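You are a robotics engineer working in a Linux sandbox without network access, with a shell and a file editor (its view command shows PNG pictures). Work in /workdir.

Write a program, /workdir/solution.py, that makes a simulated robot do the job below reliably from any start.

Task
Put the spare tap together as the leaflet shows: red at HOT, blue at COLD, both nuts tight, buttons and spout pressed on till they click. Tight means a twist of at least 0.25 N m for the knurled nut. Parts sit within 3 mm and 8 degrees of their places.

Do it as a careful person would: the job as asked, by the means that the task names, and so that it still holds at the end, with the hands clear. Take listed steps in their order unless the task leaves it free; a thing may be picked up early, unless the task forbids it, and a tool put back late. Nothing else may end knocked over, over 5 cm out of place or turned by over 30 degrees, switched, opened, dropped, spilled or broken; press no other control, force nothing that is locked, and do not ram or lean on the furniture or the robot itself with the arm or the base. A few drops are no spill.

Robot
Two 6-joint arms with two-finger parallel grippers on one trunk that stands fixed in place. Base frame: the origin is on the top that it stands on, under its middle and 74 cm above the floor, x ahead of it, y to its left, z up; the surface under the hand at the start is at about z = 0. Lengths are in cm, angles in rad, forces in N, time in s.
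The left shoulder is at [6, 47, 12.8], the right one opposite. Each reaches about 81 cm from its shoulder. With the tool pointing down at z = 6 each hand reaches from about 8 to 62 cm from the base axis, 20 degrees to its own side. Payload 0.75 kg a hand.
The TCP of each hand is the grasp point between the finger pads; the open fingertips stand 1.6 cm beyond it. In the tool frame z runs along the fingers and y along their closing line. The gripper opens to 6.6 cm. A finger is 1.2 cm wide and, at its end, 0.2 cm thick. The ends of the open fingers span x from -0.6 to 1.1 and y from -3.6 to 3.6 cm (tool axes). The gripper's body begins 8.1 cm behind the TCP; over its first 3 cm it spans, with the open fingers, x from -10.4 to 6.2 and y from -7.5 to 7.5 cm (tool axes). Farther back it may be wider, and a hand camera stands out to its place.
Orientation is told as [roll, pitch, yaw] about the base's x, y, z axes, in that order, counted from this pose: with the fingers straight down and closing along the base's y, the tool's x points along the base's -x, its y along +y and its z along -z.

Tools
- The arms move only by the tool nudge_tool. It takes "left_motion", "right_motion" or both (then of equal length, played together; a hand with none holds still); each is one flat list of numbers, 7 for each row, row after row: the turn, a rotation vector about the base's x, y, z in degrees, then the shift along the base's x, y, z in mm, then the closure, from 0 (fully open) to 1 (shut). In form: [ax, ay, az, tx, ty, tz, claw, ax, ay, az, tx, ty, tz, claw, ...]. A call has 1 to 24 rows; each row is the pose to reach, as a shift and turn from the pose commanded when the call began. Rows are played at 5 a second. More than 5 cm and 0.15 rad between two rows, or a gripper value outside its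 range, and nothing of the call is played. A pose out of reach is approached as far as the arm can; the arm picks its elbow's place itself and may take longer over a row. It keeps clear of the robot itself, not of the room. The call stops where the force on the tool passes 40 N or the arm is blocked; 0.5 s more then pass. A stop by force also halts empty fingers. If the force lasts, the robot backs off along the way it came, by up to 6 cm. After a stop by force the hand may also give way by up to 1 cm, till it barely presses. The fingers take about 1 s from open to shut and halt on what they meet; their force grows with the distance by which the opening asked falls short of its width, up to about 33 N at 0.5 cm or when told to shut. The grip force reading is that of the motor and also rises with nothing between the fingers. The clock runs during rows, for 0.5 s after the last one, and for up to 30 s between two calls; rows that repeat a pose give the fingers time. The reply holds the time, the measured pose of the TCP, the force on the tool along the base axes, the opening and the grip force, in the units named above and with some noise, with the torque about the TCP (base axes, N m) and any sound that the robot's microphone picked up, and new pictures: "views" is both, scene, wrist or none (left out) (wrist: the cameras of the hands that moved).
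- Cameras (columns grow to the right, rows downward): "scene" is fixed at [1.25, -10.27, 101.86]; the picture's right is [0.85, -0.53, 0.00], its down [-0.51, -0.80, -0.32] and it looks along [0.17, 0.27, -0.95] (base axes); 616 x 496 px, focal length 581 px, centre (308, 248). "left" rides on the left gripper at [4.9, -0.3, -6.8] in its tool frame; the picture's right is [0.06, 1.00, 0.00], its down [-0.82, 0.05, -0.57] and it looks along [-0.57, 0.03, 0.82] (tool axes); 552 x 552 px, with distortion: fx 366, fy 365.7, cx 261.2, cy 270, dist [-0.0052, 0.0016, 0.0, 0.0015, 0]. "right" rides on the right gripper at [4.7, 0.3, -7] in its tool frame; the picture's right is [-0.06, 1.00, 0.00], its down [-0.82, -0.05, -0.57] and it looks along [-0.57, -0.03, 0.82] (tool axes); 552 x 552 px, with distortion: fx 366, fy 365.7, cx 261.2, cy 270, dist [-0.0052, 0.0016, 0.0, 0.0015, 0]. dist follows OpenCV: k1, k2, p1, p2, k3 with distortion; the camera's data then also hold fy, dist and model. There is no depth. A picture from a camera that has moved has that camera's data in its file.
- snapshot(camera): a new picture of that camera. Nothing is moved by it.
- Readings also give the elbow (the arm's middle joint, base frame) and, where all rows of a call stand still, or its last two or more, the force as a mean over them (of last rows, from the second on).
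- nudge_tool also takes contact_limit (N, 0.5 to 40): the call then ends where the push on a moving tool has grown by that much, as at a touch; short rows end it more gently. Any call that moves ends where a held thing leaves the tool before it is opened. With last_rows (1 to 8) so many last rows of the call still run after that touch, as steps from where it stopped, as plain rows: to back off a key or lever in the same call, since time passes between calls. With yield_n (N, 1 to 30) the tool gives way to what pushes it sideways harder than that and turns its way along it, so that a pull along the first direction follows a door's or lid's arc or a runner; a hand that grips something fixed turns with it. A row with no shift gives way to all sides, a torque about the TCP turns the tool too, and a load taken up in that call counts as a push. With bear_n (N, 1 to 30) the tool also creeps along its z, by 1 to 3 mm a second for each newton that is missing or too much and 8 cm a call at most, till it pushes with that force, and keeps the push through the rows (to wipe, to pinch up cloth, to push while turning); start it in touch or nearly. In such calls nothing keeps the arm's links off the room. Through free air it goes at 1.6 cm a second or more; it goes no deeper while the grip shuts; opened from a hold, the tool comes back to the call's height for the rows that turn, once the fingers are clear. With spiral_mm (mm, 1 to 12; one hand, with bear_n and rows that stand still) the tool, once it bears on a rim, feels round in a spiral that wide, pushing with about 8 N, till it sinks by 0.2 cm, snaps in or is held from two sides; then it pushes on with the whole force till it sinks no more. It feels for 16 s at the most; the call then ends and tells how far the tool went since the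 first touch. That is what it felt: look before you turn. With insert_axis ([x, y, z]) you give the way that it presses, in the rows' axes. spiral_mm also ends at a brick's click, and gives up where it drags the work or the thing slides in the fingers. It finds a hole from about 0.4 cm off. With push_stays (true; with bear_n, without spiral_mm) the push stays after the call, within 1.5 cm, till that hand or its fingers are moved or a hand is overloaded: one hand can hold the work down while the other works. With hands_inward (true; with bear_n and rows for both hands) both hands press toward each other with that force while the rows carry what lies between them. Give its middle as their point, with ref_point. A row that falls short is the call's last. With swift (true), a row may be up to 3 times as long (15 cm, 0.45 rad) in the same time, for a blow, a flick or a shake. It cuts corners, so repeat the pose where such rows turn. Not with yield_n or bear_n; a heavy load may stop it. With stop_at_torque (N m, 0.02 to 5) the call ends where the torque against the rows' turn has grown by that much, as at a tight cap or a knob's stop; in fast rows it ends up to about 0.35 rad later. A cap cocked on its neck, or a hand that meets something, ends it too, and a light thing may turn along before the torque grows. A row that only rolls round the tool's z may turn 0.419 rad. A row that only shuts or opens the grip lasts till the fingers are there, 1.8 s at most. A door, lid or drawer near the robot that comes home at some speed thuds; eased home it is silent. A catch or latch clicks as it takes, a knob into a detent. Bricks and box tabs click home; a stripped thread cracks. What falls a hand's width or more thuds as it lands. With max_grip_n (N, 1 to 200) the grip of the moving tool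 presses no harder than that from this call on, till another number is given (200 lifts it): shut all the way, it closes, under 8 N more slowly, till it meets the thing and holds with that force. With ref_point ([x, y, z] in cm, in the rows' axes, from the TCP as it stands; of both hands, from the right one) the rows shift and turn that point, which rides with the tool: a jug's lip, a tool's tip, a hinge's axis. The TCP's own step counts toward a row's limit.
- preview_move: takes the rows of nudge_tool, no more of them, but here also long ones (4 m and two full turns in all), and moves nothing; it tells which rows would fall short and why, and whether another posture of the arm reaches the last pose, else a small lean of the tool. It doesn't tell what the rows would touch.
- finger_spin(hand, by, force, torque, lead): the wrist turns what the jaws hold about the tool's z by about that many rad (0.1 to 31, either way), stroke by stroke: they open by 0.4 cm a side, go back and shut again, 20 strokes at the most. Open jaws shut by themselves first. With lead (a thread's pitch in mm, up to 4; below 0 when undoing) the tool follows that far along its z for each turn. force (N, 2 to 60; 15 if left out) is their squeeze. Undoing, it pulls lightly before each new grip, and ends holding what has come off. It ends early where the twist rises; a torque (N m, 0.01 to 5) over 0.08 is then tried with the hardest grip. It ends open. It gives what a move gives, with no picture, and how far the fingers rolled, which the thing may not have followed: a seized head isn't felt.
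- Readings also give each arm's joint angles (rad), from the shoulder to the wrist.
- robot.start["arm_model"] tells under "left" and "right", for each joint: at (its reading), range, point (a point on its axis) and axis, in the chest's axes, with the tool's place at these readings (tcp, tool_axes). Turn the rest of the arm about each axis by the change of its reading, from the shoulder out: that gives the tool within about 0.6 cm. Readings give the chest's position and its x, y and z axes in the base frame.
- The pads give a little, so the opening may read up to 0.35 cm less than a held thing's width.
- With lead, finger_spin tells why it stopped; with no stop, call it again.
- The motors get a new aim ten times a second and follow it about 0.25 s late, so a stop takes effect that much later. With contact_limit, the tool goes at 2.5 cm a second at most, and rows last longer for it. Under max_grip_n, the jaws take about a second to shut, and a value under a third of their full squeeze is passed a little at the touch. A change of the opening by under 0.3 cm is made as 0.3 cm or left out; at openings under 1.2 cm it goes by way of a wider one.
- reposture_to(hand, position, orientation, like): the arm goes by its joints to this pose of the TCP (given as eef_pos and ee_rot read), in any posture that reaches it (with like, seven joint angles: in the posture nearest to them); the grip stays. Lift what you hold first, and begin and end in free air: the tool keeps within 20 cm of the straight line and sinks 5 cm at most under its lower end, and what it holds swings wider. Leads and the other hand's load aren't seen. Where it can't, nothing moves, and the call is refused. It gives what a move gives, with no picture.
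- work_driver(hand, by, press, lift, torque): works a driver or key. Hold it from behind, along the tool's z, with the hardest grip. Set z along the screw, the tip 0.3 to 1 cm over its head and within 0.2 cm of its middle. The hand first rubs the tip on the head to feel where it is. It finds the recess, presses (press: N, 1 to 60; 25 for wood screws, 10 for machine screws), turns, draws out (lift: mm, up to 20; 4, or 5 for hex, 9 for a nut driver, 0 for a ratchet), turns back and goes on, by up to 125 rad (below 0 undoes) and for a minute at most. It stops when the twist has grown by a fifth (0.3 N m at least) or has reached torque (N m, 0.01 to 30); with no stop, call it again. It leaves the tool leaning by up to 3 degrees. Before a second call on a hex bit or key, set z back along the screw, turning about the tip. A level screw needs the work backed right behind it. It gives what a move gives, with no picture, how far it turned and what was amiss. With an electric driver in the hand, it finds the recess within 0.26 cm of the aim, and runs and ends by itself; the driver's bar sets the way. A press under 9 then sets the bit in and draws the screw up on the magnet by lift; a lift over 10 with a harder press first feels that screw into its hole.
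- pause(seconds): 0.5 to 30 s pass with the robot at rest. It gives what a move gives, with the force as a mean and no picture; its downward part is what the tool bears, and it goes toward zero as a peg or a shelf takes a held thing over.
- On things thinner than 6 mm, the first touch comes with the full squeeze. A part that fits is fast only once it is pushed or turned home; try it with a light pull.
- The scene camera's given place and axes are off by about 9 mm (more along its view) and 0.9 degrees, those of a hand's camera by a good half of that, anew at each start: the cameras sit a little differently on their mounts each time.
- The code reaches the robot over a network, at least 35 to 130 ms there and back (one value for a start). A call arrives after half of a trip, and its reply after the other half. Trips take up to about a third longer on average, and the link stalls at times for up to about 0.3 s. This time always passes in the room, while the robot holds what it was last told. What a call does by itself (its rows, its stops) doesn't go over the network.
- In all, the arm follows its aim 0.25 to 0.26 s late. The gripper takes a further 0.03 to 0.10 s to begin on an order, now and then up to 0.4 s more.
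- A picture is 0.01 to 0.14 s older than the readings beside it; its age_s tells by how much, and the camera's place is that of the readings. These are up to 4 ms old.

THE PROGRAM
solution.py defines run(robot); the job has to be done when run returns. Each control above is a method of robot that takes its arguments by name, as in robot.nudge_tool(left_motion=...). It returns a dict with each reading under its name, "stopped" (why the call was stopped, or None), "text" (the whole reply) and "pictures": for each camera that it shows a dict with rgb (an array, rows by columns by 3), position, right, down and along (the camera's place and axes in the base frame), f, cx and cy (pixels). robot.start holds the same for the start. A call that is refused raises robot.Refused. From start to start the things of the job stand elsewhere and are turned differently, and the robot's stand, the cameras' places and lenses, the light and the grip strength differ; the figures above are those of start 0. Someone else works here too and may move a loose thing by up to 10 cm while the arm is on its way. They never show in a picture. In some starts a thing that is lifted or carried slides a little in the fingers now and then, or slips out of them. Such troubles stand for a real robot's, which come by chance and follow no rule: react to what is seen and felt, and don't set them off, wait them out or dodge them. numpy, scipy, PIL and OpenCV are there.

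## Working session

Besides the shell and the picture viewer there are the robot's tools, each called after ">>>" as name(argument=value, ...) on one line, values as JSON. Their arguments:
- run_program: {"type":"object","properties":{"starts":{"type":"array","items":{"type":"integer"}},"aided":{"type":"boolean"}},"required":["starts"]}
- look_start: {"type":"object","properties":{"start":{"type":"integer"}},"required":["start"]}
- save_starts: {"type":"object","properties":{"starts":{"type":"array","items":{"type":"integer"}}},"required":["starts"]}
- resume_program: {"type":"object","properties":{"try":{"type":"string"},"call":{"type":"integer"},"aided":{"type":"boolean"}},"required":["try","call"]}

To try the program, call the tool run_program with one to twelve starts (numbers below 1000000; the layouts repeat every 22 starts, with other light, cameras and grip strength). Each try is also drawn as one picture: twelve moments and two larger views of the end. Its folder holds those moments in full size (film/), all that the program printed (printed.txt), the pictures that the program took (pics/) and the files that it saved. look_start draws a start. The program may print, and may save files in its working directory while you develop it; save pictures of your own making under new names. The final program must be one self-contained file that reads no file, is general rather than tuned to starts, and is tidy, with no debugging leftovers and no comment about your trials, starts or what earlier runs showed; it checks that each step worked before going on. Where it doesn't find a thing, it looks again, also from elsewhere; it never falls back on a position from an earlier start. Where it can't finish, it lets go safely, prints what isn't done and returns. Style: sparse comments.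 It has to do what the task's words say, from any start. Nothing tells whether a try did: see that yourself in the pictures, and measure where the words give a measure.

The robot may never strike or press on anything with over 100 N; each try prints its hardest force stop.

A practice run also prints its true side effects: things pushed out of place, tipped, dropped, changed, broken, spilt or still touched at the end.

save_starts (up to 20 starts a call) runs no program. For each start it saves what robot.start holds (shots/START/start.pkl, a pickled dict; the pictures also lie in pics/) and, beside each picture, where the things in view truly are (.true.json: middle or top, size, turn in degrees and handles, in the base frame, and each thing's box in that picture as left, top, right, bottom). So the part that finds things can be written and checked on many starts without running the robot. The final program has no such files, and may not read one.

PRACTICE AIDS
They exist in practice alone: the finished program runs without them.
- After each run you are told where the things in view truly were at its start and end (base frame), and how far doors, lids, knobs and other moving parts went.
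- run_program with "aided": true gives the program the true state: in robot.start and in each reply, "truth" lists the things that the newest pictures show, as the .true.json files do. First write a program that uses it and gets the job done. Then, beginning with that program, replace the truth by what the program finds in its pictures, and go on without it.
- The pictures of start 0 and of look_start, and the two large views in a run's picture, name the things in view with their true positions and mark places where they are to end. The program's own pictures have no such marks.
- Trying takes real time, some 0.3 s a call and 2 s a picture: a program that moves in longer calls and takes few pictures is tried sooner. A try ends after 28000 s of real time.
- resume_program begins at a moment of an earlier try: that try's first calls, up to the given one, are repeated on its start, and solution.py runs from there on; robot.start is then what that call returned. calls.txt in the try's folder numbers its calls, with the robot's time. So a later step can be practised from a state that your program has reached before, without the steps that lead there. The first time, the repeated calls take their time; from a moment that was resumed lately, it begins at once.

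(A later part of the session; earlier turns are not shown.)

```bash
cd /workdir; cat dev/src/i_job.py
```

```text
# ---------------------------------------------------------------- handling

class Handler(Mover):
    """Takes parts up and puts them down."""

    def __init__(self, robot):
        super().__init__(robot)
        self.shunned = []

    def loose(self, *kinds):
        return [t for t in self.world.things if t.kind in kinds and t.parent is None]

    @staticmethod
    def slip(held, scale=1.0):
        """How a part may sit differently between the fingers than it is thought to."""
        A = adjoint(inv(held) @ pose(PINCH))
        return A @ spread([0.08 * scale, 0.03 * scale ** 0.5, 0.08 * scale], [0.7 * scale ** 0.5, 2.0 * scale, 0.7 * scale ** 0.5]) @ A.T

    def lose(self, thing):
        self.world.doubts.append(thing.middle())
        self.world.remove(thing)

    def still_there(self, thing, arm, O):
        """Look at a part that is about to be taken. Returns it, as it may have been found anew."""
        view = self.look(arm)
        for found in self.loose(thing.kind):
            unchecked = found is thing and found.kind is SPOUT and found.visible < 0.6 and found.bare < 0.2
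            if (found.seen_in is view or unchecked) and norm(found.middle() - apply(O, thing.model.centre)) < 0.7:
                poses = thing.kind.variants(found.pose())
                moved = [np.abs(apply(V, thing.model.corners) - apply(O, thing.model.corners)).max() for V in poses]
                if min(moved) < 0.9:
                    if np.argmin(moved):
                        found.attach(None, poses[np.argmin(moved)], found.play())
                    return found
        if thing in self.world.things and thing.seen_in is not view:
            self.shunned.append((arm, O @ arm.grip.T))
            self.lose(thing)
        raise Trouble("the " + thing.kind.name + " is not where it was")

    def pick(self, thing, arm, grip):
        O, arm.grip = thing.pose(), grip
        arm.claw = 1 - max(grip.opening, 4.5) / FULL_GAP
        above = [arm.eased(backed(O @ grip.T, d)) for d in (9, 7.5, 6, 4.5)]
        self.travel(arm, next((T for T in above if arm.slack(T) > 0), above[-1]))
        thing = self.still_there(thing, arm, O)
        arm.claw = 1 - grip.opening / FULL_GAP
        near = apply(inv(grip.T), thing.model.corners)
        top = near[norm(near[:, :2], axis=1) < 4, 2].min()
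        arm.glide(arm.eased(backed(thing.pose() @ grip.T, np.clip(2.2 - top, 2.0, 4.5))))
        thing = self.still_there(thing, arm, O)
        T = thing.pose() @ grip.T
        if Planner(self, thing).strain(arm, T, grip) == np.inf:
            raise Trouble("there is no room to take the " + thing.kind.name)
        arm.settle(arm.eased(backed(T, np.clip(2.0 - top, 1.8, 4.3))), side=0.1, height=0.4, degrees=1.2, tries=5)
        arm.glide(backed(T, 0.35), 1.0)
        miss = arm.settle(T, side=0.06, height=0.08, degrees=1.0, tries=6)
        note("pick", thing.kind.name, arm.hand, untwist(inv(T) @ arm.pose()) * [10, 10, 10, 57, 57, 57], arm.force)  #D
        if miss > 0.3:
            self.shunned.append((arm, T))
            raise Trouble("the fingers did not get round the " + thing.kind.name)
        seen = inv(arm.pose()) @ thing.pose()
        arm.set_gap(0, rows=7)
        note("gap", arm.gap, arm.reply[arm.hand + "_finger_force"])  #D
        if abs(arm.gap - grip.width + 0.1) > 0.4:
            self.shunned.append((arm, T))
            raise Trouble("the " + thing.kind.name + " was not gripped")
        held = inv(grip.T)
        held[[0, 2], 3] = seen[[0, 2], 3]
        thing.attach(arm, arm.pose() @ held, self.slip(held))
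        arm.held, arm.held_well = thing, True
        self.lift(arm)
        if thing.kind is SPOUT:
            arm.held_well = self.look_holding(arm) and norm(apply(thing.local @ grip.T, PINCH) - PINCH) < 0.45

    def lift(self, arm):
        """Raise a part off the table, first drawing it out from under whatever hangs over it."""
        T, obstacles = arm.pose(), self.world.obstacles()
        cloud = apply(T, self.cloud(arm))
        wanted = min(clearance(cloud, obstacles), 0.5) - 0.15
        steps = [far * rot(EZ * rad(yaw))[:, 0] for far in (0, 1, 2, 3, 4.5) for yaw in range(0, 360 if far else 1, 30)]
        for step in steps:
            way = [*np.linspace(0, step, 4), *np.linspace(step, step + 4.5 * EZ, 7)]
            if arm.slack(shifted(T, step)) > -0.02 and all(clearance(cloud + d, obstacles) > wanted for d in way):
                if step.any():
                    note("drawn out", step)  #D
                    arm.glide(shifted(T, 1.15 * step + 0.2 * EZ), 0.7)
                break
        arm.glide(arm.eased(shifted(arm.pose(), 2.5 * EZ)), 1.0)
        up = arm.eased(shifted(arm.pose(), 2 * EZ))
        arm.glide(up if arm.slack(up) > 0 else backed(arm.pose(), 2))

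    def check_hold(self, arm):
        thing = arm.held
        if thing and arm.gap < 0.25:
            arm.held = None
            self.lose(thing)
            raise Trouble("the " + thing.kind.name + " slipped out")

    def refind_held(self, arm, view, before):
        """Try the places to which a part may have swung about the fingertips or slid down between them."""
        thing, others, down = arm.held, self.world.bodies(arm, [arm.held]), -arm.pose()[2, :3]

        def tried(local, scale, reaches):
            found = fit(view, thing.model, inv(arm.mount) @ local, self.slip(local, scale), others, reaches, lifted=True)
            move = arm.mount @ found.T @ inv(before)
            slide = apply(move, PINCH) - PINCH
            unlikely = (angle(move, np.eye(4)) / 170) ** 2 + min(0.5 * norm(slide - max(slide @ down, 0) * down), 0.25)
            return found.quality * found.amount * (1 - unlikely), found

        plain, unmoved = max((tried(local, 0.7, (5, 3)) for local in (before, thing.local)), key=lambda f: f[0])
        slides = [drop * down + aside * EX for aside in (0, -0.6, 0.6) for drop in (0, 0.7, 1.4)] + [-0.6 * down]
        starts = [pose(PINCH + slide) @ turn(EY, swing) @ pose(-PINCH) @ before @ turn(EZ, yaw)
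                  for swing in range(-90, 91, 15) for slide in (slides if abs(swing) < 35 else slides[:3])
                  for yaw in ((0, 90) if thing.kind in CARTRIDGES else (0,))]
        merit, found = max((tried(local, 5, (24, 12, 6, 4)) for local in starts), key=lambda f: f[0])
        note("refind", "best %.0f q %.2f plain %.0f q %.2f" % (merit, found.quality, plain, unmoved.quality))  #D
        found, doubt = (found, 2.0) if merit > 1.12 * plain + 5 else (unmoved, 0.5)
        thing.seen_in = None
        if found.quality > (0.4 if found is unmoved else 0.55) and found.amount > 8:
            thing.attach(arm, arm.camera() @ found.T, self.slip(arm.mount @ found.T, doubt))
            self.world.absorb(thing, arm, found)
            thing.seen_in, thing.quality = view, found.quality

    def look_holding(self, arm):
        """Update where the held part sits between the fingers. False if it cannot be made out."""
        self.check_hold(arm)
        thing, before = arm.held, arm.held.local
        self.world.kalman.loosen(thing.slot, self.slip(before, 0.45))
        view = self.look(arm, False)
        self.check_hold(arm)
        if thing.seen_in is not view or thing.quality < 0.77:
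            self.refind_held(arm, view, before)
        note("held", thing.seen_in is view, untwist(pose(-PINCH) @ thing.local @ arm.grip.T @ pose(PINCH)) * [10, 10, 10, 57, 57, 57], arm.gap, "q %.2f" % thing.quality)  #D
        return thing.seen_in is view

    def tool_for(self, arm, O):
        return O @ inv(arm.held.local)

    def check_room(self, arm, O, rise=1.5):
        planner = Planner(self, arm.held)
        if planner.strain(arm, self.tool_for(arm, O), planner.as_held(arm), rise, 0.1) == np.inf:
            raise Trouble("the " + arm.held.kind.name + " has moved in the fingers")

    def release(self, arm, parent, O, cov):
        arm.relax()
        thing, arm.held = arm.held, None
        thing.attach(parent, O, cov)
        arm.set_gap(arm.grip.opening)

    def withdraw(self, arm, by=4.5):
        arm.glide(arm.eased(backed(arm.pose(), 1.5)), 1.0)
        for T in (arm.eased(backed(arm.pose(), d)) for d in (by, by - 1.5, by - 3)):
            if arm.slack(T) > 0:
                return arm.glide(T)

    def set_down(self, arm, O):
        thing = arm.held
        above = [arm.eased(shifted(self.tool_for(arm, O), h * EZ)) for h in (4, 3, 2, 1.5)]
        self.travel(arm, next((T for T in above if arm.slack(T) > 0), above[-1]))
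        seen = self.look_holding(arm)
        self.check_room(arm, O)
        if seen:
            arm.glide(shifted(self.tool_for(arm, O), 0.6 * EZ))
            arm.settle(shifted(self.tool_for(arm, O), 0.4 * EZ), side=0.3, degrees=1.0, tries=3)
        O = shifted(O, (thing.pose() - O)[:3, 3] * [1, 1, 0])
        arm.lower(self.tool_for(arm, O), 3, 0.3, 0.25)
        self.check_hold(arm)
        self.release(arm, None, O, spread([0.2, 0.2, 0.02], [0.3, 0.3, 3], O) + thing.play() * (thing.kind is SPOUT))
        self.withdraw(arm)
        self.look(arm)

    def recover(self):
        """Get the hands into free air after something went wrong."""
        for arm in self.arms:
            with suppress(Trouble):
                self.check_hold(arm)
            if arm not in self.parked:
                with suppress(Trouble):
                    if arm.held is None and arm.claw > 0.9 and arm.gap > 0.3:
                        arm.set_gap(arm.gap + 1.0)
                    T, cloud, obstacles = arm.pose(), self.cloud(arm), self.world.obstacles()
                    ways = [shifted(T, d * EZ) if arm.held else backed(T, d) for d in np.arange(0, 12, 1.5)]
                    ways = ways[:1] + [W for W in map(arm.eased, ways[1:]) if arm.slack(W) > min(arm.slack(T), 0) - 0.02]
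                    best = np.argmax([round(3 * min(self.room(arm, arm.solve(W), cloud, obstacles), 2.3)) for W in ways])
                    if best:
                        arm.glide(ways[best], 1.0)

    def persist(self, attempts, action, *arguments):
        """Try something till it works. Raises the last trouble if it never does."""
        for left in reversed(range(attempts)):
            try:
                return action(*arguments)
            except Trouble as trouble:
                note("TROUBLE", trouble)  #D
                self.recover()
                if not left:
                    raise

    def stand_clear(self, arm):
        if arm.held:
            self.set_down(arm, Planner(self, arm.held).carry(arm, None)[0])
        self.park(arm)


# --------------------------------------------------------------------- job

NUT_HOME, TIGHT = 5.0, 0.25
NUDGES = [(0, 0), (0, 0), (0.08, 0), (-0.08, 0), (0, 0.08), (0, -0.08)]


class Job(Handler):
    def __init__(self, robot):
        super().__init__(robot)
        self.placed = {}

    def home_of(self, kind, side):
        across = 90 if kind in CARTRIDGES else 0
        return self.deck.pose() @ standing(0, side * SEAT_SPACING, across, LEVEL[kind])

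    def looming(self, goal):
        """Loose parts that stand higher than the deck close to a place on it."""
        def distance_to(thing):
            points = apply(thing.pose(), thing.model.skin) - goal[:3, 3] * [1, 1, 0]
            return norm(points[points[:, 2] > DECK_TOP + 2.5, :2], axis=1).min(initial=np.inf)
        return [t for t in self.loose(*LEVEL) if distance_to(t) < 7]

    def next_move(self, thing, goal):
        """The part to move next, this one or one that is in its way, and the plan for it."""
        beside = [t for t in self.loose(*LEVEL) if norm(t.middle() - thing.middle()) < t.model.radius + thing.model.radius + 3]
        beside.sort(key=lambda t: norm(t.middle() - thing.middle()))
        for part in [t for t in self.looming(goal) if t is not thing] + [thing] + beside[1:]:
            plan = Planner(self, part, self.shunned).plan(goal if part is thing else self.home_of(part.kind, 0), part is not thing)
            if plan:
                return part, plan
        self.world.doubts.append(thing.middle())
        self.look_at(thing.middle(), yaw=self.random.uniform(-180, 180))
        raise Trouble("no grip was found for the " + thing.kind.name)

    def bring(self, kind, side):
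        """Get a part into a hand that can put it in its place. Returns the arm and the part's pose at home."""
        for _ in range(7):
            goal = self.home_of(kind, side)
            arm = next((a for a in self.arms if a.held), None)
            if arm:
                end, last = Planner(self, arm.held).carry(arm, goal if arm.held.kind is kind and arm.held_well else None)
            else:
                if not self.search(lambda: self.loose(kind)):
                    raise Trouble("the " + kind.name + " was not found")
                thing = min(self.loose(kind), key=lambda t: norm(t.middle() - goal[:3, 3]))
                thing, (arm, grip, end, last) = self.next_move(thing, goal)
                self.pick(thing, arm, grip)
                if not arm.held_well:
                    continue
            if last:
                return arm, inv(self.deck.pose()) @ end
            self.set_down(arm, end)
        raise Trouble("the " + kind.name + " could not be brought into reach")

    def insert(self, arm, home, side):
        thing = arm.held
        kind, rise = thing.kind, ENTRY[thing.kind] - LEVEL[thing.kind]

        def tool(height, nudge=(0, 0)):
            return self.tool_for(arm, self.deck.pose() @ home @ pose((*nudge, height)))

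        def miss():
            return inv(self.deck.pose() @ home) @ thing.pose()

        def watch():
            arm.held_well = self.look_holding(arm)
            if not arm.held_well:
                raise Trouble("the " + kind.name + " cannot be made out between the fingers")
            self.check_room(arm, self.deck.pose() @ home, rise)

        aside = unit(tool(0)[:3, 0] * [1, 1, 0])
        options = [shifted(tool(rise + h), aside * d) for h, d in ((3, 4), (2, 3), (3, 0), (2, 0))]
        cloud, obstacles = self.cloud(arm), self.world.obstacles()
        self.travel(arm, next((T for T in options if arm.slack(T) > 0 and self.room(arm, arm.solve(T), cloud, obstacles) > 1.5),
                              tool(rise + 1.2)))
        watch()
        arm.glide(tool(rise + 1.2))
        above, clicks = rise, arm.clicks
        for nudge in NUDGES:
            arm.glide(tool(above + 0.5, nudge), 1.0)
            watch()
            arm.settle(tool(above + 0.3, nudge), thing.local[:3, 3], side=0.035, height=0.15, degrees=0.6, tries=9)
            note("entry", kind.name, untwist(miss()) * [10, 10, 10, 57, 57, 57])  #D
            arm.lower(tool(0, nudge), 7 if kind is NUT else 10, 2.0)
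            note("lowered", kind.name, untwist(miss()) * [10, 10, 10, 57, 57, 57], arm.force)  #D
            seen = self.look_holding(arm)
            beside, height = norm(miss()[:2, 3]), miss()[2, 3]
            if seen and -0.45 < height < SEATED.get(kind, 0.27) and beside < 0.4 and tilt(miss()) < 7:
                break
            above = np.clip(height + 0.2, 0.5, rise) if seen and beside < 0.4 and tilt(miss()) < 7 else rise
            arm.glide(shifted(arm.pose(), max(above + 0.3 - height, 0.3) * EZ), 1.0)
        else:
            arm.held_well = False
            raise Trouble("the " + kind.name + " does not go on")
        thing.clicked = arm.clicks > clicks
        self.placed[kind, side] = thing
        self.release(arm, self.deck, self.deck.pose() @ home @ pose(height * EZ * (kind in SEATED)), spread([0.05, 0.05, 0.05], 1.0))
        self.withdraw(arm, 7)
        self.look(arm)
        note("placed", kind.name, thing.seen_in is self.last_view, untwist(inv(home) @ thing.local) * [10, 10, 10, 57, 57, 57])  #D

    def stance(self, thing, point, tip, leans, gap, cost):
        """The best arm and tool pose that bring a tip of the tool to a point from above."""
        planner, grip, options = Planner(self, thing), Grip((0, 0, 0), gap, 0, 0, 0, 0), []
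        for arm, lean in itertools.product(self.arms, leans):
            axis = unit(np.cross(point - arm.chain.shoulder, EZ))
            for yaw in range(0, 360, 10):
                T = pose(point) @ turn(axis, lean) @ turn(EZ, yaw) @ pose(R=DOWN) @ pose(-np.array(tip))
                options.append((cost(arm, T) + 0.6 * lean + (arm in self.parked), arm, T))
        least, best = np.inf, None
        for price, arm, T in sorted(options, key=lambda o: o[0]):
            if price < least and price + planner.strain(arm, T, grip) < least:
                least, best = price + planner.strain(arm, T, grip), (arm, T)
        if best is None:
            raise Trouble("the " + thing.kind.name + " is out of reach")
        return best

    def wring(self, arm):
        """Turn on in small steps till the twist is well over what makes a nut tight. Returns the twist borne."""
        twists = [0.0]
        while len(twists) < (20 if max(twists) > 0.14 else 6) and arm.aim[5] < arm.chain.high[5] - 0.04:
            arm.play([arm.aim + 0.025 * SPIN] * 2)
            twists.append(arm.twist)
            if min(twists[-2:]) > 1.6 * TIGHT:
                break
        note("twists", twists, arm.gap)  #D
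        return max(map(min, zip(twists, twists[1:])), default=0.0)

    def stroke(self, arm):
        """Turn the gripped nut as far as the wrist goes. Returns the most twist that it bore, if it met a stop."""
        arm.relax(sinking=True)
        while arm.q[5] < arm.chain.high[5] - 0.3:
            stopped = arm.spin(min(arm.chain.high[5] - 0.15 - arm.q[5], 2.8), 0.17)
            note("turned", "%.2f" % arm.q[5], arm.twist, (inv(self.deck.pose()) @ arm.pose())[:3, 3], arm.force, arm.gap)  #D
            borne = self.wring(arm) if stopped else 0.0
            if borne > 0.17:
                return borne
        return 0.0

    def tighten(self, nut, side):
        point, tip = apply(self.deck.pose(), (0, side * SEAT_SPACING, 5.95)), np.array([0.05, 0, PINCH[2]])
        arm, T = self.stance(nut, point, tip, (0, 1.5, 3, 4.5, 6, 8), 5.4,
                             lambda a, T: 3 * abs(a.solve(T)[5] + 2.75) + 30 * max(0.5 - a.bend(a.solve(T)), 0))
        T = inv(self.deck.pose()) @ T
        arm.claw = 1 - 5.4 / FULL_GAP
        self.travel(arm, backed(self.deck.pose() @ T, 5.5))
        self.look(arm, False)
        arm.glide(backed(self.deck.pose() @ T, 0.4))
        firm = 0
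        for count in range(9):
            goal = shifted(self.deck.pose() @ T, -0.1 * min(count, 3) * EZ)
            arm.settle(goal, tip, side=0.06, height=0.1, degrees=1.5, tries=9)
            arm.set_gap(0, rows=7)
            note("nut grip", arm.gap, (inv(self.deck.pose()) @ arm.pose())[:3, 3])  #D
            if abs(arm.gap - 3.9) > 0.3:
                raise Trouble("the nut was not gripped")
            twist = self.stroke(arm)
            if twist:
                arm.play([arm.aim - 0.02 * SPIN])
            arm.set_gap(5.4)
            firm += (twist > 1.15 * TIGHT) + (twist > 1.4 * TIGHT)
            if firm > 1:
                break
            arm.follow([arm.solve(goal)])
        else:
            raise Trouble("the nut does not get tight")
        nut.attach(self.deck, self.deck.pose() @ standing(0, side * SEAT_SPACING, 0, NUT_HOME), spread(0.03, 0.3))
        self.withdraw(arm, 7)

    def press(self, thing):
        """Push a part home with the closed fingertips."""
        top, tip = thing.model.pieces[thing.kind is SPOUT][5][:, 2].max(), np.array([0.35, 0, 1.6])
        arm, T = self.stance(thing, apply(thing.pose(), top * EZ), tip, (0, 6, 12, 20, 30, 40), 0, lambda a, T: 0)
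        T, clicks = inv(self.deck.pose()) @ T, arm.clicks
        arm.claw = 0.4
        self.travel(arm, shifted(self.deck.pose() @ T, 2.5 * EZ))
        self.look(arm, False)
        arm.set_gap(0, rows=6)
        arm.glide(shifted(self.deck.pose() @ T, 0.7 * EZ))
        arm.settle(shifted(self.deck.pose() @ T, 0.5 * EZ), tip, side=0.1, height=0.2, degrees=2, tries=3)
        left = arm.lower(self.deck.pose() @ T, 30, 5.0, 0.3)
        note("pressed", thing.kind.name, "left %.2f" % left, arm.force, arm.clicks - clicks)  #D
        thing.clicked = arm.clicks > clicks
        arm.relax()
        arm.glide(shifted(arm.pose(), 2.5 * EZ), 1.0)
        if not thing.clicked:
            raise Trouble("the " + thing.kind.name + " did not click")

    def fit_part(self, kind, side):
        if (kind, side) not in self.placed:
            self.insert(*self.bring(kind, side), side)
        thing = self.placed[kind, side]
        if kind is NUT:
            self.tighten(thing, side)
        elif kind in (*BUTTONS, SPOUT) and not thing.clicked:
            self.press(thing)
        thing.fixed = True

    def survey(self):
        self.find_deck()
        self.search(lambda: all(len(self.world.find(kind)) >= kind.count for kind in ON_TABLE))


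HOT, COLD, MIDDLE = 1, -1, 0
STEPS = [(RED_CARTRIDGE, HOT), (BLUE_CARTRIDGE, COLD), (NUT, HOT), (NUT, COLD), (COVER, HOT), (COVER, COLD),
         (HANDLE, HOT), (HANDLE, COLD), (RED_BUTTON, HOT), (BLUE_BUTTON, COLD), (FLANGE, MIDDLE), (SPOUT, MIDDLE)]


def run(robot):
    robot = Recorder(robot)  #D
    job, todo = Job(robot), list(STEPS)
    resumed, first = restore(robot)  #D
    if resumed: job, todo = resumed, todo[first:]; job.survey = lambda: job.__dict__.pop("survey"); job.__dict__.setdefault("hot_on_left", 1)  #D
    try:
        job.persist(3, job.survey)
        while todo:
            checkpoint(job, 12 - len(todo))  #D
            if 12 - len(todo) >= int(open("/workdir/dev/N").read()): break  #D
            kind, end = todo[0]
            job.persist(8, job.fit_part, kind, end if job.hot_on_left >= 0 else -end)
            todo.pop(0)
    except Trouble as trouble:
        note("GAVE UP", trouble)  #D
        where = {HOT: " at HOT", COLD: " at COLD", MIDDLE: ""}
        print(f"Stopped because {trouble}. Not done:", ", ".join(kind.name + where[end] for kind, end in todo))
    for arm in sorted(job.arms, key=lambda a: a in job.parked):
        try:
            job.persist(3, job.stand_clear, arm)
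        except Trouble as trouble:
            print(f"The {arm.hand} hand is not clear: {trouble}.")
    note("cpu", _time.process_time())  #D
```

```bash
cd /workdir; cat dev/src/f_world.py
```

```text
# ------------------------------------------------------------------- world

ON_TOP = ([0.4, 0.4, 0.02], [0.3, 0.3, 8])
TABLE_TOP = Model().box((-4, -58, 0), (70, 60, 0.1), TABLE).done()
ROBOT = Model()
ROBOT.loft([circle(5.5, 0, 12), circle(5.5, 12, 12), circle(4.5, 70, 12)], DARK)
for _y in (-47, 47):
    ROBOT.loft([circle(10.8, 0, 12), circle(10.8, 1.6, 12)], DARK, (6, _y, 0))
    ROBOT.loft([circle(7.5, 0, 12), circle(7.5, 17, 12)], DARK, (6, _y, 0))
ROBOT.done()
SIDES = [turn(EX, 90), turn(EX, -90)]


class Thing:
    """A thing that has been seen. Its pose counts from its parent: the table (None), the deck or an arm."""

    def __init__(self, kalman, kind, T, cov):
        self.kalman, self.kind, self.model = kalman, kind, kind.model
        self.local, self.parent, self.fixed = T, None, False
        self.nearest, self.seen_in = np.inf, None
        self.credit = self.quality = self.visible = self.bare = 0.0
        kalman.add(self, cov)

    def pose(self):
        return self.local if self.parent is None else self.parent.pose() @ self.local

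    def jacobian(self):
        J = self.kalman.rows(self, np.eye(6))
        return J if self.parent is None else J + adjoint(inv(self.local)) @ self.parent.jacobian()

    def amend(self, step):
        self.local = self.local @ twist(step)

    def attach(self, parent, T, cov):
        self.parent, self.local = parent, T if parent is None else inv(parent.pose()) @ T
        self.kalman.loosen(self.slot, cov, 0.0)

    def middle(self):
        return apply(self.pose(), self.model.centre)

    def play(self):
        """How it may have moved unseen."""
        if self.kind is DECK or self.fixed:
            return spread(0.001, 0.01)
        if self.parent is None and self.kind is not SPOUT:
            return spread(*ON_TOP, self.pose())
        return spread(0.25, 4)


def rests(kind):
    """The ways in which a kind of thing may be found on the table."""
    if kind is SPOUT:
        upright = kind.resting(np.eye(4))
        return [kind.resting(R) for R in (*SIDES, turn(EY, -16), turn(EY, -33))] + [shifted(upright, 1.4 * EZ)]
    return [kind.resting(np.eye(4))]


def credit(found, visible, away):
    """How far a fit can be trusted to tell what a thing is."""
    return found.quality * min(visible / 0.9, 1) * min(25 / away, 1) ** 0.5


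class World:
    """What the hand cameras have seen so far."""

    def __init__(self, kalman):
        self.kalman, self.things, self.doubts = kalman, [], []
        self.cells = np.array([(x, y, 1.0) for x in np.arange(-1, 67, 3) for y in np.arange(-54, 57, 3)])
        self.cells = self.cells[ROBOT.clearance(self.cells) > 0]
        self.unseen = np.ones(len(self.cells), bool)

    def find(self, kind):
        return [t for t in self.things if t.kind is kind]

    def add(self, kind, T, cov):
        self.things.append(Thing(self.kalman, kind, T, cov))
        return self.things[-1]

    def remove(self, thing):
        note("remove", thing.kind.name, thing.middle())  #D
        self.things.remove(thing)
        self.kalman.remove(thing)

    def bodies(self, arm, but=()):
        base = inv(arm.camera())
        return [(t.model, base @ t.pose()) for t in self.things if t not in but]

    def expect(self, thing, arm):
        """Pose of a thing in a hand's camera, its derivative by the filter's state, and its covariance."""
        O = thing.pose()
        J = thing.jacobian() - adjoint(inv(O) @ arm.pose()) @ arm.jacobian()
        return inv(arm.camera()) @ O, J, J @ self.kalman.P @ J.T + spread(0.002, 0.01)

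    def absorb(self, thing, arm, found):
        T, J, cov = self.expect(thing, arm)
        ray = inv(T)[:3, 3] - thing.model.centre
        size = min(thing.model.radius, 3 if thing.kind is LEAFLET else 15)
        floor = spread(0.01 + 0.0006 * norm(ray) + 0.1 * (thing.kind is LEAFLET), 1.3 / size)
        floor[:3, :3] += np.outer(ray, ray) * (0.002 + 0.015 / size) ** 2
        blur = np.linalg.inv(np.eye(6) + found.info @ floor)
        info, moved = blur @ found.info, untwist(inv(T) @ found.T)
        surprise = moved @ np.linalg.solve(np.eye(6) + info @ cov, info @ moved)
        if surprise > 30 and thing.kind is DECK:
            self.kalman.loosen(arm.slot[17:], arm.DRIFT * min(surprise / 10, 25))
        elif surprise > 30 and thing.fixed:
            return
        elif surprise > 30:
            self.kalman.loosen(thing.slot, thing.play())
        self.kalman.correct(J, info, info @ moved + blur @ found.pull)
        note("  saw", thing.kind.name, "q %.2f n %.0f chi %.0f" % (found.quality, found.amount, surprise), "d %.0f" % norm(ray), moved * [10, 10, 10, 57, 57, 57], level=1 if surprise > 30 else 2)  #D

    def track(self, view, arm, thing):
        """Look for a known thing where it should be. False if the picture speaks against it."""
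        T, _, cov = self.expect(thing, arm)
        away, others = norm(apply(T, thing.model.centre)), self.bodies(arm, [thing])
        visible, bare = view.agreement(thing.model, T, others)
        thing.visible, thing.bare, thing.quality = visible, bare, 0.0
        if visible < 0.12 or away > 55 + 2 * thing.model.radius:
            return True
        cov = 2 * cov + 0.25 * thing.play()
        doubt = view.f * np.sqrt(np.trace(cov[:3, :3]) + np.trace(cov[3:, 3:]) * thing.model.radius ** 2 / 4) / away
        found = fit(view, thing.model, T, cov, others, [r for r in (25, 12) if r < 4 * doubt] + [5, 3],
                    lifted=thing.parent is not None)
        thing.quality = found.quality
        if found.quality > 0.45 and found.amount > 6 and (visible > 0.4 or thing.parent or not thing.kind.loose):
            self.absorb(thing, arm, found)
            thing.seen_in, thing.credit = view, max(thing.credit, credit(found, visible, away))
            return True
        note("  no fit", thing.kind.name, "vis %.2f bare %.2f q %.2f n %.0f d %.0f" % (visible, bare, found.quality, found.amount, away), level=1 if visible > 0.5 else 2)  #D
        if thing.parent is None and thing.kind in ON_TABLE and visible > 0.5 and bare > 0.6 and doubt < 15:
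            self.doubts.append(thing.middle())
            self.remove(thing)
        return visible < 0.5

    def slid(self, view, arm, evidence, kind, poses, slide):
        """The best of these poses after sliding each over the table to where the picture has it."""
        C = arm.camera()
        (gain, offset), T = max(((evidence.match(kind.model, inv(C) @ T, kind.colour, slide), T) for T in poses),
                                key=lambda m: m[0][0])
        at = apply(T, kind.model.centre * [1, 1, kind is not LEAFLET])
        ray = C[:3, :3] @ view.rays(view.project(apply(inv(C), at)) + offset)
        return gain, shifted(T, C[:3, 3] + ray * (at[2] - C[2, 3]) / min(ray[2], -0.1) - at)

    def refined(self, view, arm, evidence, kind, T, step):
        for step, slide in ((step / 2, 0.04), (step / 4, 0.02)):
            here = pose(apply(T, kind.model.centre))
            poses = [here @ turn(EZ, a) @ inv(here) @ T for a in ((-step, 0, step) if kind.symmetry else (0,))]
            gain, T = self.slid(view, arm, evidence, kind, poses, slide * view.f)
        return gain, T

    def unexplained(self, view, arm, but=()):
        free = (view.blocked < 0.01) & (view.mask(TABLE_TOP, inv(arm.camera())) > 0)
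        for model, T in self.bodies(arm, but):
            free &= view.mask(model, T, 2 + int(0.15 * view.f / max(norm(apply(T, model.centre)), 10))) == 0
        return free

    def discover_fixture(self, view, arm, kind, xs, ys):
        evidence = Evidence(view, self.unexplained(view, arm), 4)
        poses = [standing(x, y, yaw) for x in xs for y in ys for yaw in range(-30, 31, 10)]
        T = self.refined(view, arm, evidence, kind, self.slid(view, arm, evidence, kind, poses, 50)[1], 10)[1]
        thing = self.add(kind, T, spread([3, 3, 0.02], [0.03, 0.03, 5]))
        T, _, cov = self.expect(thing, arm)
        found = fit(view, kind.model, T, cov, self.bodies(arm, [thing]), (25, 18, 12, 5, 3))
        vague = np.sqrt(np.linalg.inv(found.info + np.linalg.inv(spread([3, 3, 0.02], [0.1, 0.1, 5]))).diagonal()[:2].max())
        note("fixture", kind.name, thing.local[:2, 3], heading(thing.local), "q %.2f n %.0f vague %.2f" % (found.quality, found.amount, vague))  #D
        if found.quality > (0.6 if kind is DECK else 0.3) and found.amount > 25 and vague < 0.2:
            self.absorb(thing, arm, found)
        else:
            self.remove(thing)

    def identify(self, view, arm, free, blob, unsure):
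        """The kind and pose that best account for a patch of the picture, and how far that can be trusted."""
        C, (rows, columns), others = arm.camera(), np.nonzero(blob), self.bodies(arm, unsure)
        ray = C[:3, :3] @ view.rays(np.array([columns.mean(), rows.mean()]))
        away = (C[2, 3] - 1.5) / max(-ray[2], 0.1)
        scale, spot = view.f / away, C[:3, 3] + ray * away
        area = {m: view.looks[m][blob].sum() / scale ** 2 for m in (BRASS, RED, BLUE, WOOD)}
        if away > 55 or sum(area.values()) < 0.8:
            return None
        evidence = Evidence(view, free & (cv2.dilate(blob.astype(np.uint8), np.ones((9, 9)), iterations=3) > 0),
                            max(int(scale / 5 + 0.5), 1))
        slide, options = 0.5 * max(np.ptp(rows), np.ptp(columns)) + scale, []
        for kind in ON_TABLE:
            least = {BRASS: 22 if kind is SPOUT else 4, WOOD: 15}.get(kind.colour, 0.25)
            if area[kind.colour] > least:
                step = 15 if kind.symmetry != 180 or kind.colour == WOOD else 30
                for rest in rests(kind):
                    level = apply(rest, kind.model.centre)[2]
                    at = (spot + ray * (level - 1.5) / ray[2]) * [1, 1, 0]
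                    poses = [pose(at) @ turn(EZ, yaw) @ rest for yaw in range(0, kind.symmetry or 1, step)]
                    options.append((*self.slid(view, arm, evidence, kind, poses, slide), kind, step))
        options.sort(key=lambda o: -o[0])
        guesses = [(kind, self.refined(view, arm, evidence, kind, T, step)[1], 1.0)
                   for gain, T, kind, step in options[:4] if gain > 0.55 * options[0][0]]
        guesses += [(t.kind, t.pose(), 1.1) for t in unsure if blob[view.mask(t.model, inv(C) @ t.pose()) > 0].any()]
        most, best = 0, None
        for kind, T, favour in guesses:
            cov = spread([0.5, 0.5, 0.6], 8) if kind is SPOUT else spread([0.5, 0.5, 0.15], [0.7, 0.7, 10], T)
            found = fit(view, kind.model, inv(C) @ T, cov, others, (12, 8, 5, 3) if scale > 14 else (8, 5, 3))
            merit = evidence.match(kind.model, found.T, kind.colour, 0)[0] * (0.3 + found.quality) * favour
            visible, bare = view.agreement(kind.model, found.T, others)
            note("    try", kind.name, "merit %.1f q %.2f vis %.2f bare %.2f tilt %.0f" % (merit / scale ** 2, found.quality, visible, bare, tilt(T)), level=2)  #D
            if found.quality > 0.45 and visible > 0.6 and bare < 0.25 and merit > most:
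                most, best = merit, (kind, T, found, credit(found, visible, away))
        if best is None and sum(area.values()) > 1.5 and TABLE_TOP.clearance(spot[None] * [1, 1, 0])[0] < 0.5:
            self.doubts.append(spot)
        return best

    def admit(self, view, arm, kind, T, found, trust):
        """Enter what a picture shows, in place of what was thought to be there unless that was seen better."""
        O = arm.camera() @ found.T
        middle, body = apply(O, kind.model.centre), apply(O, kind.model.probes)
        rivals = [t for t in self.things if t.parent is None and t.kind in ON_TABLE
                  and (t.model.clearance(apply(inv(t.pose()), body), 0.1) < 0).mean() > (0.02 if t.kind is kind else 0.2)]
        same = [t for t in rivals if t.kind is kind and t.seen_in is view and norm(t.middle() - middle) < 0.5
                and min(angle(V, O) for V in kind.variants(t.pose(), 10)) < 17]
        if not same and any(t.credit > trust and (t.kind is not kind or t.seen_in is view) for t in rivals):
            return None
        for rival in rivals:
            if rival not in same[:1]:
                self.remove(rival)
        if not same:
            same = [self.add(kind, T, spread(1.0, 10) if kind is SPOUT else spread([1, 1, 0.02], [0.3, 0.3, 15], T))]
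            self.absorb(same[0], arm, found)
            note("new", kind.name, same[0].middle(), "yaw %.0f tilt %.0f q %.2f trust %.2f" % (heading(same[0].pose()), tilt(same[0].pose()), found.quality, trust))  #D
        thing = same[0]
        thing.seen_in, thing.nearest, thing.credit = view, norm(apply(found.T, kind.model.centre)), max(thing.credit, trust)
        return thing

    def discover(self, view, arm, unsure):
        """Account for whatever else lies on the table in this picture."""
        free = self.unexplained(view, arm, unsure)
        stuff = sum(view.looks[m] for m in (BRASS, RED, BLUE, WOOD)) > 0.5
        todo = cv2.morphologyEx((stuff & free).astype(np.uint8), cv2.MORPH_OPEN, np.ones((3, 3)))
        for _ in range(14):
            joined = cv2.morphologyEx(todo, cv2.MORPH_CLOSE, np.ones((5, 5)))
            count, labels, stats, _ = cv2.connectedComponentsWithStats(joined)
            if count < 2 or stats[1:, 4].max() < 45:
                break
            blob = labels == 1 + stats[1:, 4].argmax()
            best = self.identify(view, arm, free, blob, unsure)
            thing = best and self.admit(view, arm, *best)
            if thing is None:
                todo[blob] = 0
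                continue
            unsure = [t for t in unsure if t is not thing and t in self.things]
            covered = view.mask(thing.model, best[2].T, 3) > 0
            todo[covered if todo[covered & blob].sum() > 20 else covered | blob] = 0
            free &= ~covered

    def in_sight(self, view, C):
        """Which cells of the table a camera there would show well."""
        P = apply(inv(C), self.cells)
        clear = (P[:, 2] > 5) & (norm(P, axis=1) < 50) & view.inside(view.project(P))
        for d in (EX, -EX, EY, -EY):
            uv = view.project(P + 2.5 * d)
            clear &= view.inside(uv) & (view.sample(view.blocked, uv) < 0.01)
        large = [(t.model, inv(C) @ t.pose()) for t in self.things if t.kind in (DECK, LEAFLET, SPOUT)]
        clear[clear] = cast(large, unit(P[clear]))[0] > norm(P[clear], axis=1)
        return clear

    def look(self, arm, discover=True):
        view, eye = arm.picture(), arm.camera()[:3, 3]
        note(arm.hand, "LOOK", arm.pose()[:3, 3], level=2)  #D
        unsure = []
        for thing in sorted(self.things, key=lambda t: (t.kind is not DECK, norm(t.middle() - eye))):
            agrees = self.track(view, arm, thing)
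            if thing in self.things and thing.parent is None and thing.kind in ON_TABLE:
                closer = thing.visible > 0.85 and norm(thing.middle() - eye) < 0.75 * thing.nearest
                if not agrees or closer and thing.kind.loose:
                    unsure.append(thing)
        if discover:
            self.discover(view, arm, unsure)
            self.unseen &= ~self.in_sight(view, arm.camera())
        show(self, view, arm)  #D
        return view

    def obstacles(self, but=()):
        things = [t for t in self.things if t not in but and not isinstance(t.parent, Arm)]
        return [(t.model, inv(t.pose()), t.middle()) for t in things] + [(ROBOT, np.eye(4), ROBOT.centre)]


def clearance(points, obstacles, limit=3.0):
    lo, hi, least = points.min(0), points.max(0), limit
    for model, into, middle in obstacles:
        if norm(np.clip(middle, lo, hi) - middle) < model.radius + least:
            least = min(least, model.clearance(apply(into, points), max(least, 0.1)).min())
    return least
```

```bash
cd /workdir; cat dev/src/g_motion.py dev/src/d_kin.py
```

```text
# ------------------------------------------------------------------ motion

def gaze(point, away, yaw, pitch):
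    """Tool pose from which the hand's camera sees a point clear of the fingers."""
    R = rot(EZ * rad(yaw)) @ rot(-EY * rad(pitch)) @ DOWN
    return pose(point - R @ (np.array([4.8, 0, -6.9]) + away * np.array([-0.25, 0, 0.97])), R)


def backed(T, by):
    return T @ pose((0, 0, -by))


class Mover:
    """Moves the arms among the things, one at a time, and looks around."""

    def __init__(self, robot):
        kalman = Filter()
        self.robot, self.world = robot, World(kalman)
        self.arms = [Arm(robot, hand, kalman) for hand in ("left", "right")]
        self.parked = set()
        self.random = np.random.default_rng(0)
        self.deck = self.last_view = None
        self.hot_on_left = 0.0

    def cloud(self, arm):
        points = hand_points(arm.gap)
        return points if arm.held is None else np.vstack([points, apply(arm.held.local, arm.held.model.skin)])

    def room(self, arm, q, cloud, obstacles):
        T, joints, _ = arm.chain.frames(q)
        forearm = np.linspace(joints[2], joints[3], 6)[3:] - 4 * EZ
        points = np.vstack([apply(arm.pose(q), cloud), forearm])
        return min(points[:, 2].min(), clearance(points, obstacles), arm.own_room(T))

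    def stations(self, arm, ends):
        """Joint angles that a route may pass through: above its ends, and anywhere high over the table."""
        chain, poses = arm.chain, []
        for T in ends:
            inward = unit((chain.shoulder - T[:3, 3]) * [1, 1, 0])
            poses += [shifted(T, rise * EZ + back * inward) for rise in (3, 6, 10, 15, 22) for back in (0, 8)]
        for _ in range(30):
            T = blend(*ends, self.random.uniform())
            poses.append(shifted(T, self.random.uniform((-10, -15, 0), (25, 15, 25))))
        return [arm.home] + [arm.solve(T) for T in poses if arm.slack(T) > 0]

    def route(self, arm, goal):
        """Joint waypoints of the shortest way found to a goal that keeps clear of everything."""
        cloud, obstacles = self.cloud(arm), self.world.obstacles()
        ends = [(arm.pose(q), self.room(arm, q, cloud, obstacles)) for q in (arm.q, goal)]
        nodes = np.array([arm.q, goal, *self.stations(arm, [T for T, _ in ends])])

        def clear(a, b, leeway):
            for q in self.random.permutation(arm.steps(a, b, 1.8)):
                wanted = min([2.2] + [room - 0.25 + 0.3 * distance(arm.pose(q), T) for T, room in ends])
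                if self.room(arm, q, cloud, obstacles) < wanted - leeway:
                    return False
            return True

        for leeway in (0, 0.9):
            length, checked = norm((nodes[:, None] - nodes) * [45, 45, 30, 10, 12, 8], axis=2) + 4, set()
            for _ in range(400):
                total, onward = dijkstra(length, indices=1, return_predecessors=True)
                if total[0] == np.inf:
                    break
                path = [0]
                while path[-1] != 1:
                    path.append(onward[path[-1]])
                for a, b in set(zip(path, path[1:])) - checked:
                    if not clear(nodes[a], nodes[b], leeway):
                        length[a, b] = length[b, a] = 0
                        break
                    checked.add((a, b))
                else:
                    note(arm.hand, "route", path, "leeway", leeway, _, ends[1][0][:3, 3], level=1 if leeway else 2)  #D
                    return list(nodes[path[1:]])
        raise Trouble("no clear way was found")

    def go(self, arm, goal):
        if not arm.synced and self.room(arm, arm.q, self.cloud(arm), self.world.obstacles()) > 2.0:
            arm.sync()
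        arm.follow(self.route(arm, goal), 3.0 if arm.held else 4.2)
        if not arm.synced and self.room(arm, arm.q, self.cloud(arm), self.world.obstacles()) > 2.0:
            arm.sync()

    def park(self, arm):
        if arm not in self.parked:
            self.go(arm, arm.home)
            self.parked.add(arm)

    def travel(self, arm, T):
        self.park(self.other(arm))
        self.parked.discard(arm)
        self.go(arm, arm.solve(T))

    def other(self, arm):
        return self.arms[arm is self.arms[0]]

    def look(self, arm, discover=True):
        self.last_view = self.world.look(arm, discover)
        return self.last_view

    def can_stand(self, arm, T, obstacles):
        return arm.slack(T) > 0.03 and self.room(arm, arm.solve(T), OPEN_HAND, obstacles) > 2.5

    def look_at(self, point, away=24, arm=None, yaw=None, pitch=0, discover=True):
        """Take a picture of a place, from as near to the wished side as can be reached."""
        point, obstacles, options = np.asarray(point, float), self.world.obstacles(), []
        for a in [arm] if arm else self.arms:
            reach = (point - a.chain.shoulder)[:2]
            wished = np.degrees(np.arctan2(reach[1], reach[0])) if yaw is None else yaw
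            for dy, dp, dd in itertools.product(range(-150, 181, 30), (0, 12, -12, 24, 36), (0, 7)):
                cost = norm(reach) + 10 * (a in self.parked) + 0.15 * abs(dy) + 0.6 * abs(dp) + dd
                options.append((cost, a, (point, away + dd, wished + dy, pitch + dp)))
        for _, a, where in sorted(options, key=lambda o: o[0]):
            T = gaze(*where)
            eye = apply(T, (4.8, 0, -6.9))
            sight = np.linspace(eye, point + 3 * unit(eye - point), 20)
            if self.can_stand(a, T, obstacles) and clearance(sight, [o for o in obstacles if o[0].radius > 12]) > 0.8:
                if a.held is None and a.claw > 0:
                    a.set_gap(FULL_GAP)
                self.travel(a, T)
                return self.look(a, discover)
        return None

    def read_labels(self, arm, view):
        """Gather evidence on which end of the deck bears the red HOT label and which the blue COLD one."""
        T = inv(arm.camera()) @ self.deck.pose()
        for side in (1, -1) if inv(T)[0, 3] < -8 else ():
            uv = view.project(apply(T, block((-4.5, -1.5, 2.7), (-4.5, 1.5, 3.6), 0.3) + side * SEAT_SPACING * EY))
            clear = view.inside(uv) & (view.sample(view.blocked, uv) < 0.01)
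            self.hot_on_left += side * np.mean(clear * view.sample(view.looks[RED] - view.looks[BLUE], uv))

    def find_deck(self):
        """Find the deck and the leaflet, and let each arm learn its errors from a few sights of the deck."""
        world = self.world
        for arm in self.arms:
            side = arm.chain.side
            for x, y, yaw in [(35, 3, 0), (38, 8, -25), (32, -5, -50), (42, 0, -10), (27, 5, -20)]:
                if self.deck is None:
                    view = self.look_at((x, y * side, 4), 40, arm, yaw * side, 10, False)
                    if view:
                        world.discover_fixture(view, arm, DECK, range(26, 48, 6), range(-12, 13, 6))
                        self.deck = next(iter(world.find(DECK)), None)
            if self.deck is None:
                continue
            for y, yaw, pitch in [(0, -10, 25), (12, -20, 25), (-8, -35, 30), (18, 0, 25)]:
                if not world.find(LEAFLET):
                    x = self.deck.pose()[0, 3]
                    view = self.look_at((x + 12, y * side, 0), 46, arm, yaw * side, pitch, False)
                    if view:
                        world.discover_fixture(view, arm, LEAFLET, x + np.arange(18, 34, 5), range(-24, 29, 7))
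            for y, away, yaw, pitch in [(2, 34, 0, 10), (5, 27, -90, 0), (7, 25, 40, -5), (0, 25, -45, 20)]:
                view = self.look_at(apply(self.deck.pose(), (0, y * side, DECK_TOP)), away, arm, yaw * side, pitch, False)
                if view:
                    self.read_labels(arm, view)
        note("labels %.2f" % self.hot_on_left)  #D
        if self.deck is None:
            raise Trouble("the deck was not found")

    def sweep_poses(self):
        poses, obstacles = [], self.world.obstacles()
        for arm in self.arms:
            for x, y, yaw, pitch in itertools.product(range(4, 64, 11), (-4, 10, 25, 40), (0, -90, 90, 180), (-10, 12)):
                T = gaze(np.array([x, y * arm.chain.side, 0.0]) + self.random.uniform(-3, 3, 3), 36, yaw, pitch)
                if self.can_stand(arm, T, obstacles):
                    poses.append((arm, T, self.world.in_sight(self.last_view, T @ arm.mount)))
        return poses

    def search(self, found, pictures=30):
        """Look over the table until found() holds: first where something is unclear, then where nothing was seen."""
        world, poses, visited = self.world, None, []
        for _ in range(pictures):
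            if found():
                return True
            doubts = [p for p in world.doubts if sum(norm((p - v)[:2]) < 4 for v in visited) < 1 + (not world.unseen.any())]
            known = [t.middle() for t in world.things if t.kind in ON_TABLE and t.nearest < 30]
            world.doubts = doubts = [p for p in doubts if all(norm((p - k)[:2]) > 2.5 for k in known)]
            try:
                if doubts and (len(visited) < 2 or world.unseen.mean() < 0.3):
                    visited.append(doubts[-1])
                    self.look_at(doubts[-1] * [1, 1, 0], 30, yaw=self.random.uniform(-180, 180) if len(visited) > 4 else None)
                    continue
                poses = poses or self.sweep_poses()
                arm, T, sight = max(poses, key=lambda p: (p[2] & world.unseen).sum() * (0.6 if p[0] in self.parked else 1))
                if not (sight & world.unseen).any():
                    world.unseen[:], poses = True, None
                    continue
                world.unseen &= ~sight
                self.travel(arm, T)
                self.look(arm)
            except Trouble as trouble:
                note("search trouble", trouble)  #D
        return found()


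# -------------------------------------------------------------- kinematics

DOWN = np.diag([-1.0, 1, -1])
SPIN = np.eye(6)[5]


class Chain:
    """One arm's links, from the robot's own arm model. Joints: waist, shoulder, elbow, roll, wrist, spin."""

    def __init__(self, start, hand):
        model, used = start["arm_model"][hand], [0, 1, 3, 4, 5, 6]
        chest = pose(start["chest position"], np.array(start["chest axes"]).T)
        point = apply(chest, np.array(model["point"])[used])
        self.shoulder = point[1]
        self.upper, self.fore = norm(point[2] - point[1]), norm(point[4] - point[2])
        self.hand = norm(apply(chest, model["tcp"]) - point[4])
        self.side = 1 if hand == "left" else -1
        rise = np.arcsin((point[2, 2] - point[1, 2]) / self.upper)
        if (point[2] - point[1])[:2] @ (point[4] - point[1])[:2] < 0:
            rise = np.pi - rise
        self.crank = np.pi / 2 - rise - model["at"][1]
        limits = np.array(model["range"])[used]
        self.low, self.high = limits[:, 0], limits[:, 1]

    def frames(self, q):
        """Tool pose, and a point and the axis of each joint."""
        A = rot(EZ * q[0])
        B = A @ rot(EY * (q[1] + self.crank - np.pi / 2))
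        C = A @ rot(EY * (q[1] + q[2] - np.pi / 2))
        D = C @ rot(EX * q[3])
        E = D @ rot(EY * q[4])
        elbow = self.shoulder + B[:, 0] * self.upper
        wrist = elbow + C[:, 0] * self.fore
        R = E @ rot(EX * q[5]) @ np.array([[0, 0, 1.0], [0, 1, 0], [-1, 0, 0]])
        points = np.array([self.shoulder, self.shoulder, elbow, wrist, wrist, wrist])
        return pose(wrist + E[:, 0] * self.hand, R), points, np.array([EZ, A[:, 1], A[:, 1], C[:, 0], D[:, 1], E[:, 0]])

    def tool(self, q):
        return self.frames(q)[0]

    def jacobian(self, q):
        """Shift and turn of the TCP, in base axes, for each joint."""
        T, points, axes = self.frames(q)
        return np.vstack([np.cross(axes, T[:3, 3] - points).T, axes.T])

    def stretch(self, T):
        return norm(T[:3, 3] - T[:3, 2] * self.hand - self.shoulder)

    def joints(self, T):
        w = T[:3, 3] - T[:3, 2] * self.hand - self.shoulder
        a, b = self.upper, self.fore
        d = np.clip(norm(w), 5, a + b - 1e-3)
        waist = np.arctan2(w[1], w[0])
        rise = np.arctan2(w[2], np.hypot(w[0], w[1])) + np.arccos((a * a + d * d - b * b) / (2 * a * d))
        bend = np.pi - np.arccos((a * a + b * b - d * d) / (2 * a * b))
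        M = (rot(EZ * waist) @ rot(EY * (bend - rise))).T @ T[:3, :3]
        wrist, roll = np.arccos(np.clip(M[0, 2], -1, 1)), np.arctan2(M[1, 2], -M[2, 2])
        N = (rot(EX * roll) @ rot(EY * wrist)).T @ M
        return np.array([waist, np.pi / 2 - rise - self.crank, bend + self.crank, roll, wrist, np.arctan2(N[2, 1], N[1, 1])])
```

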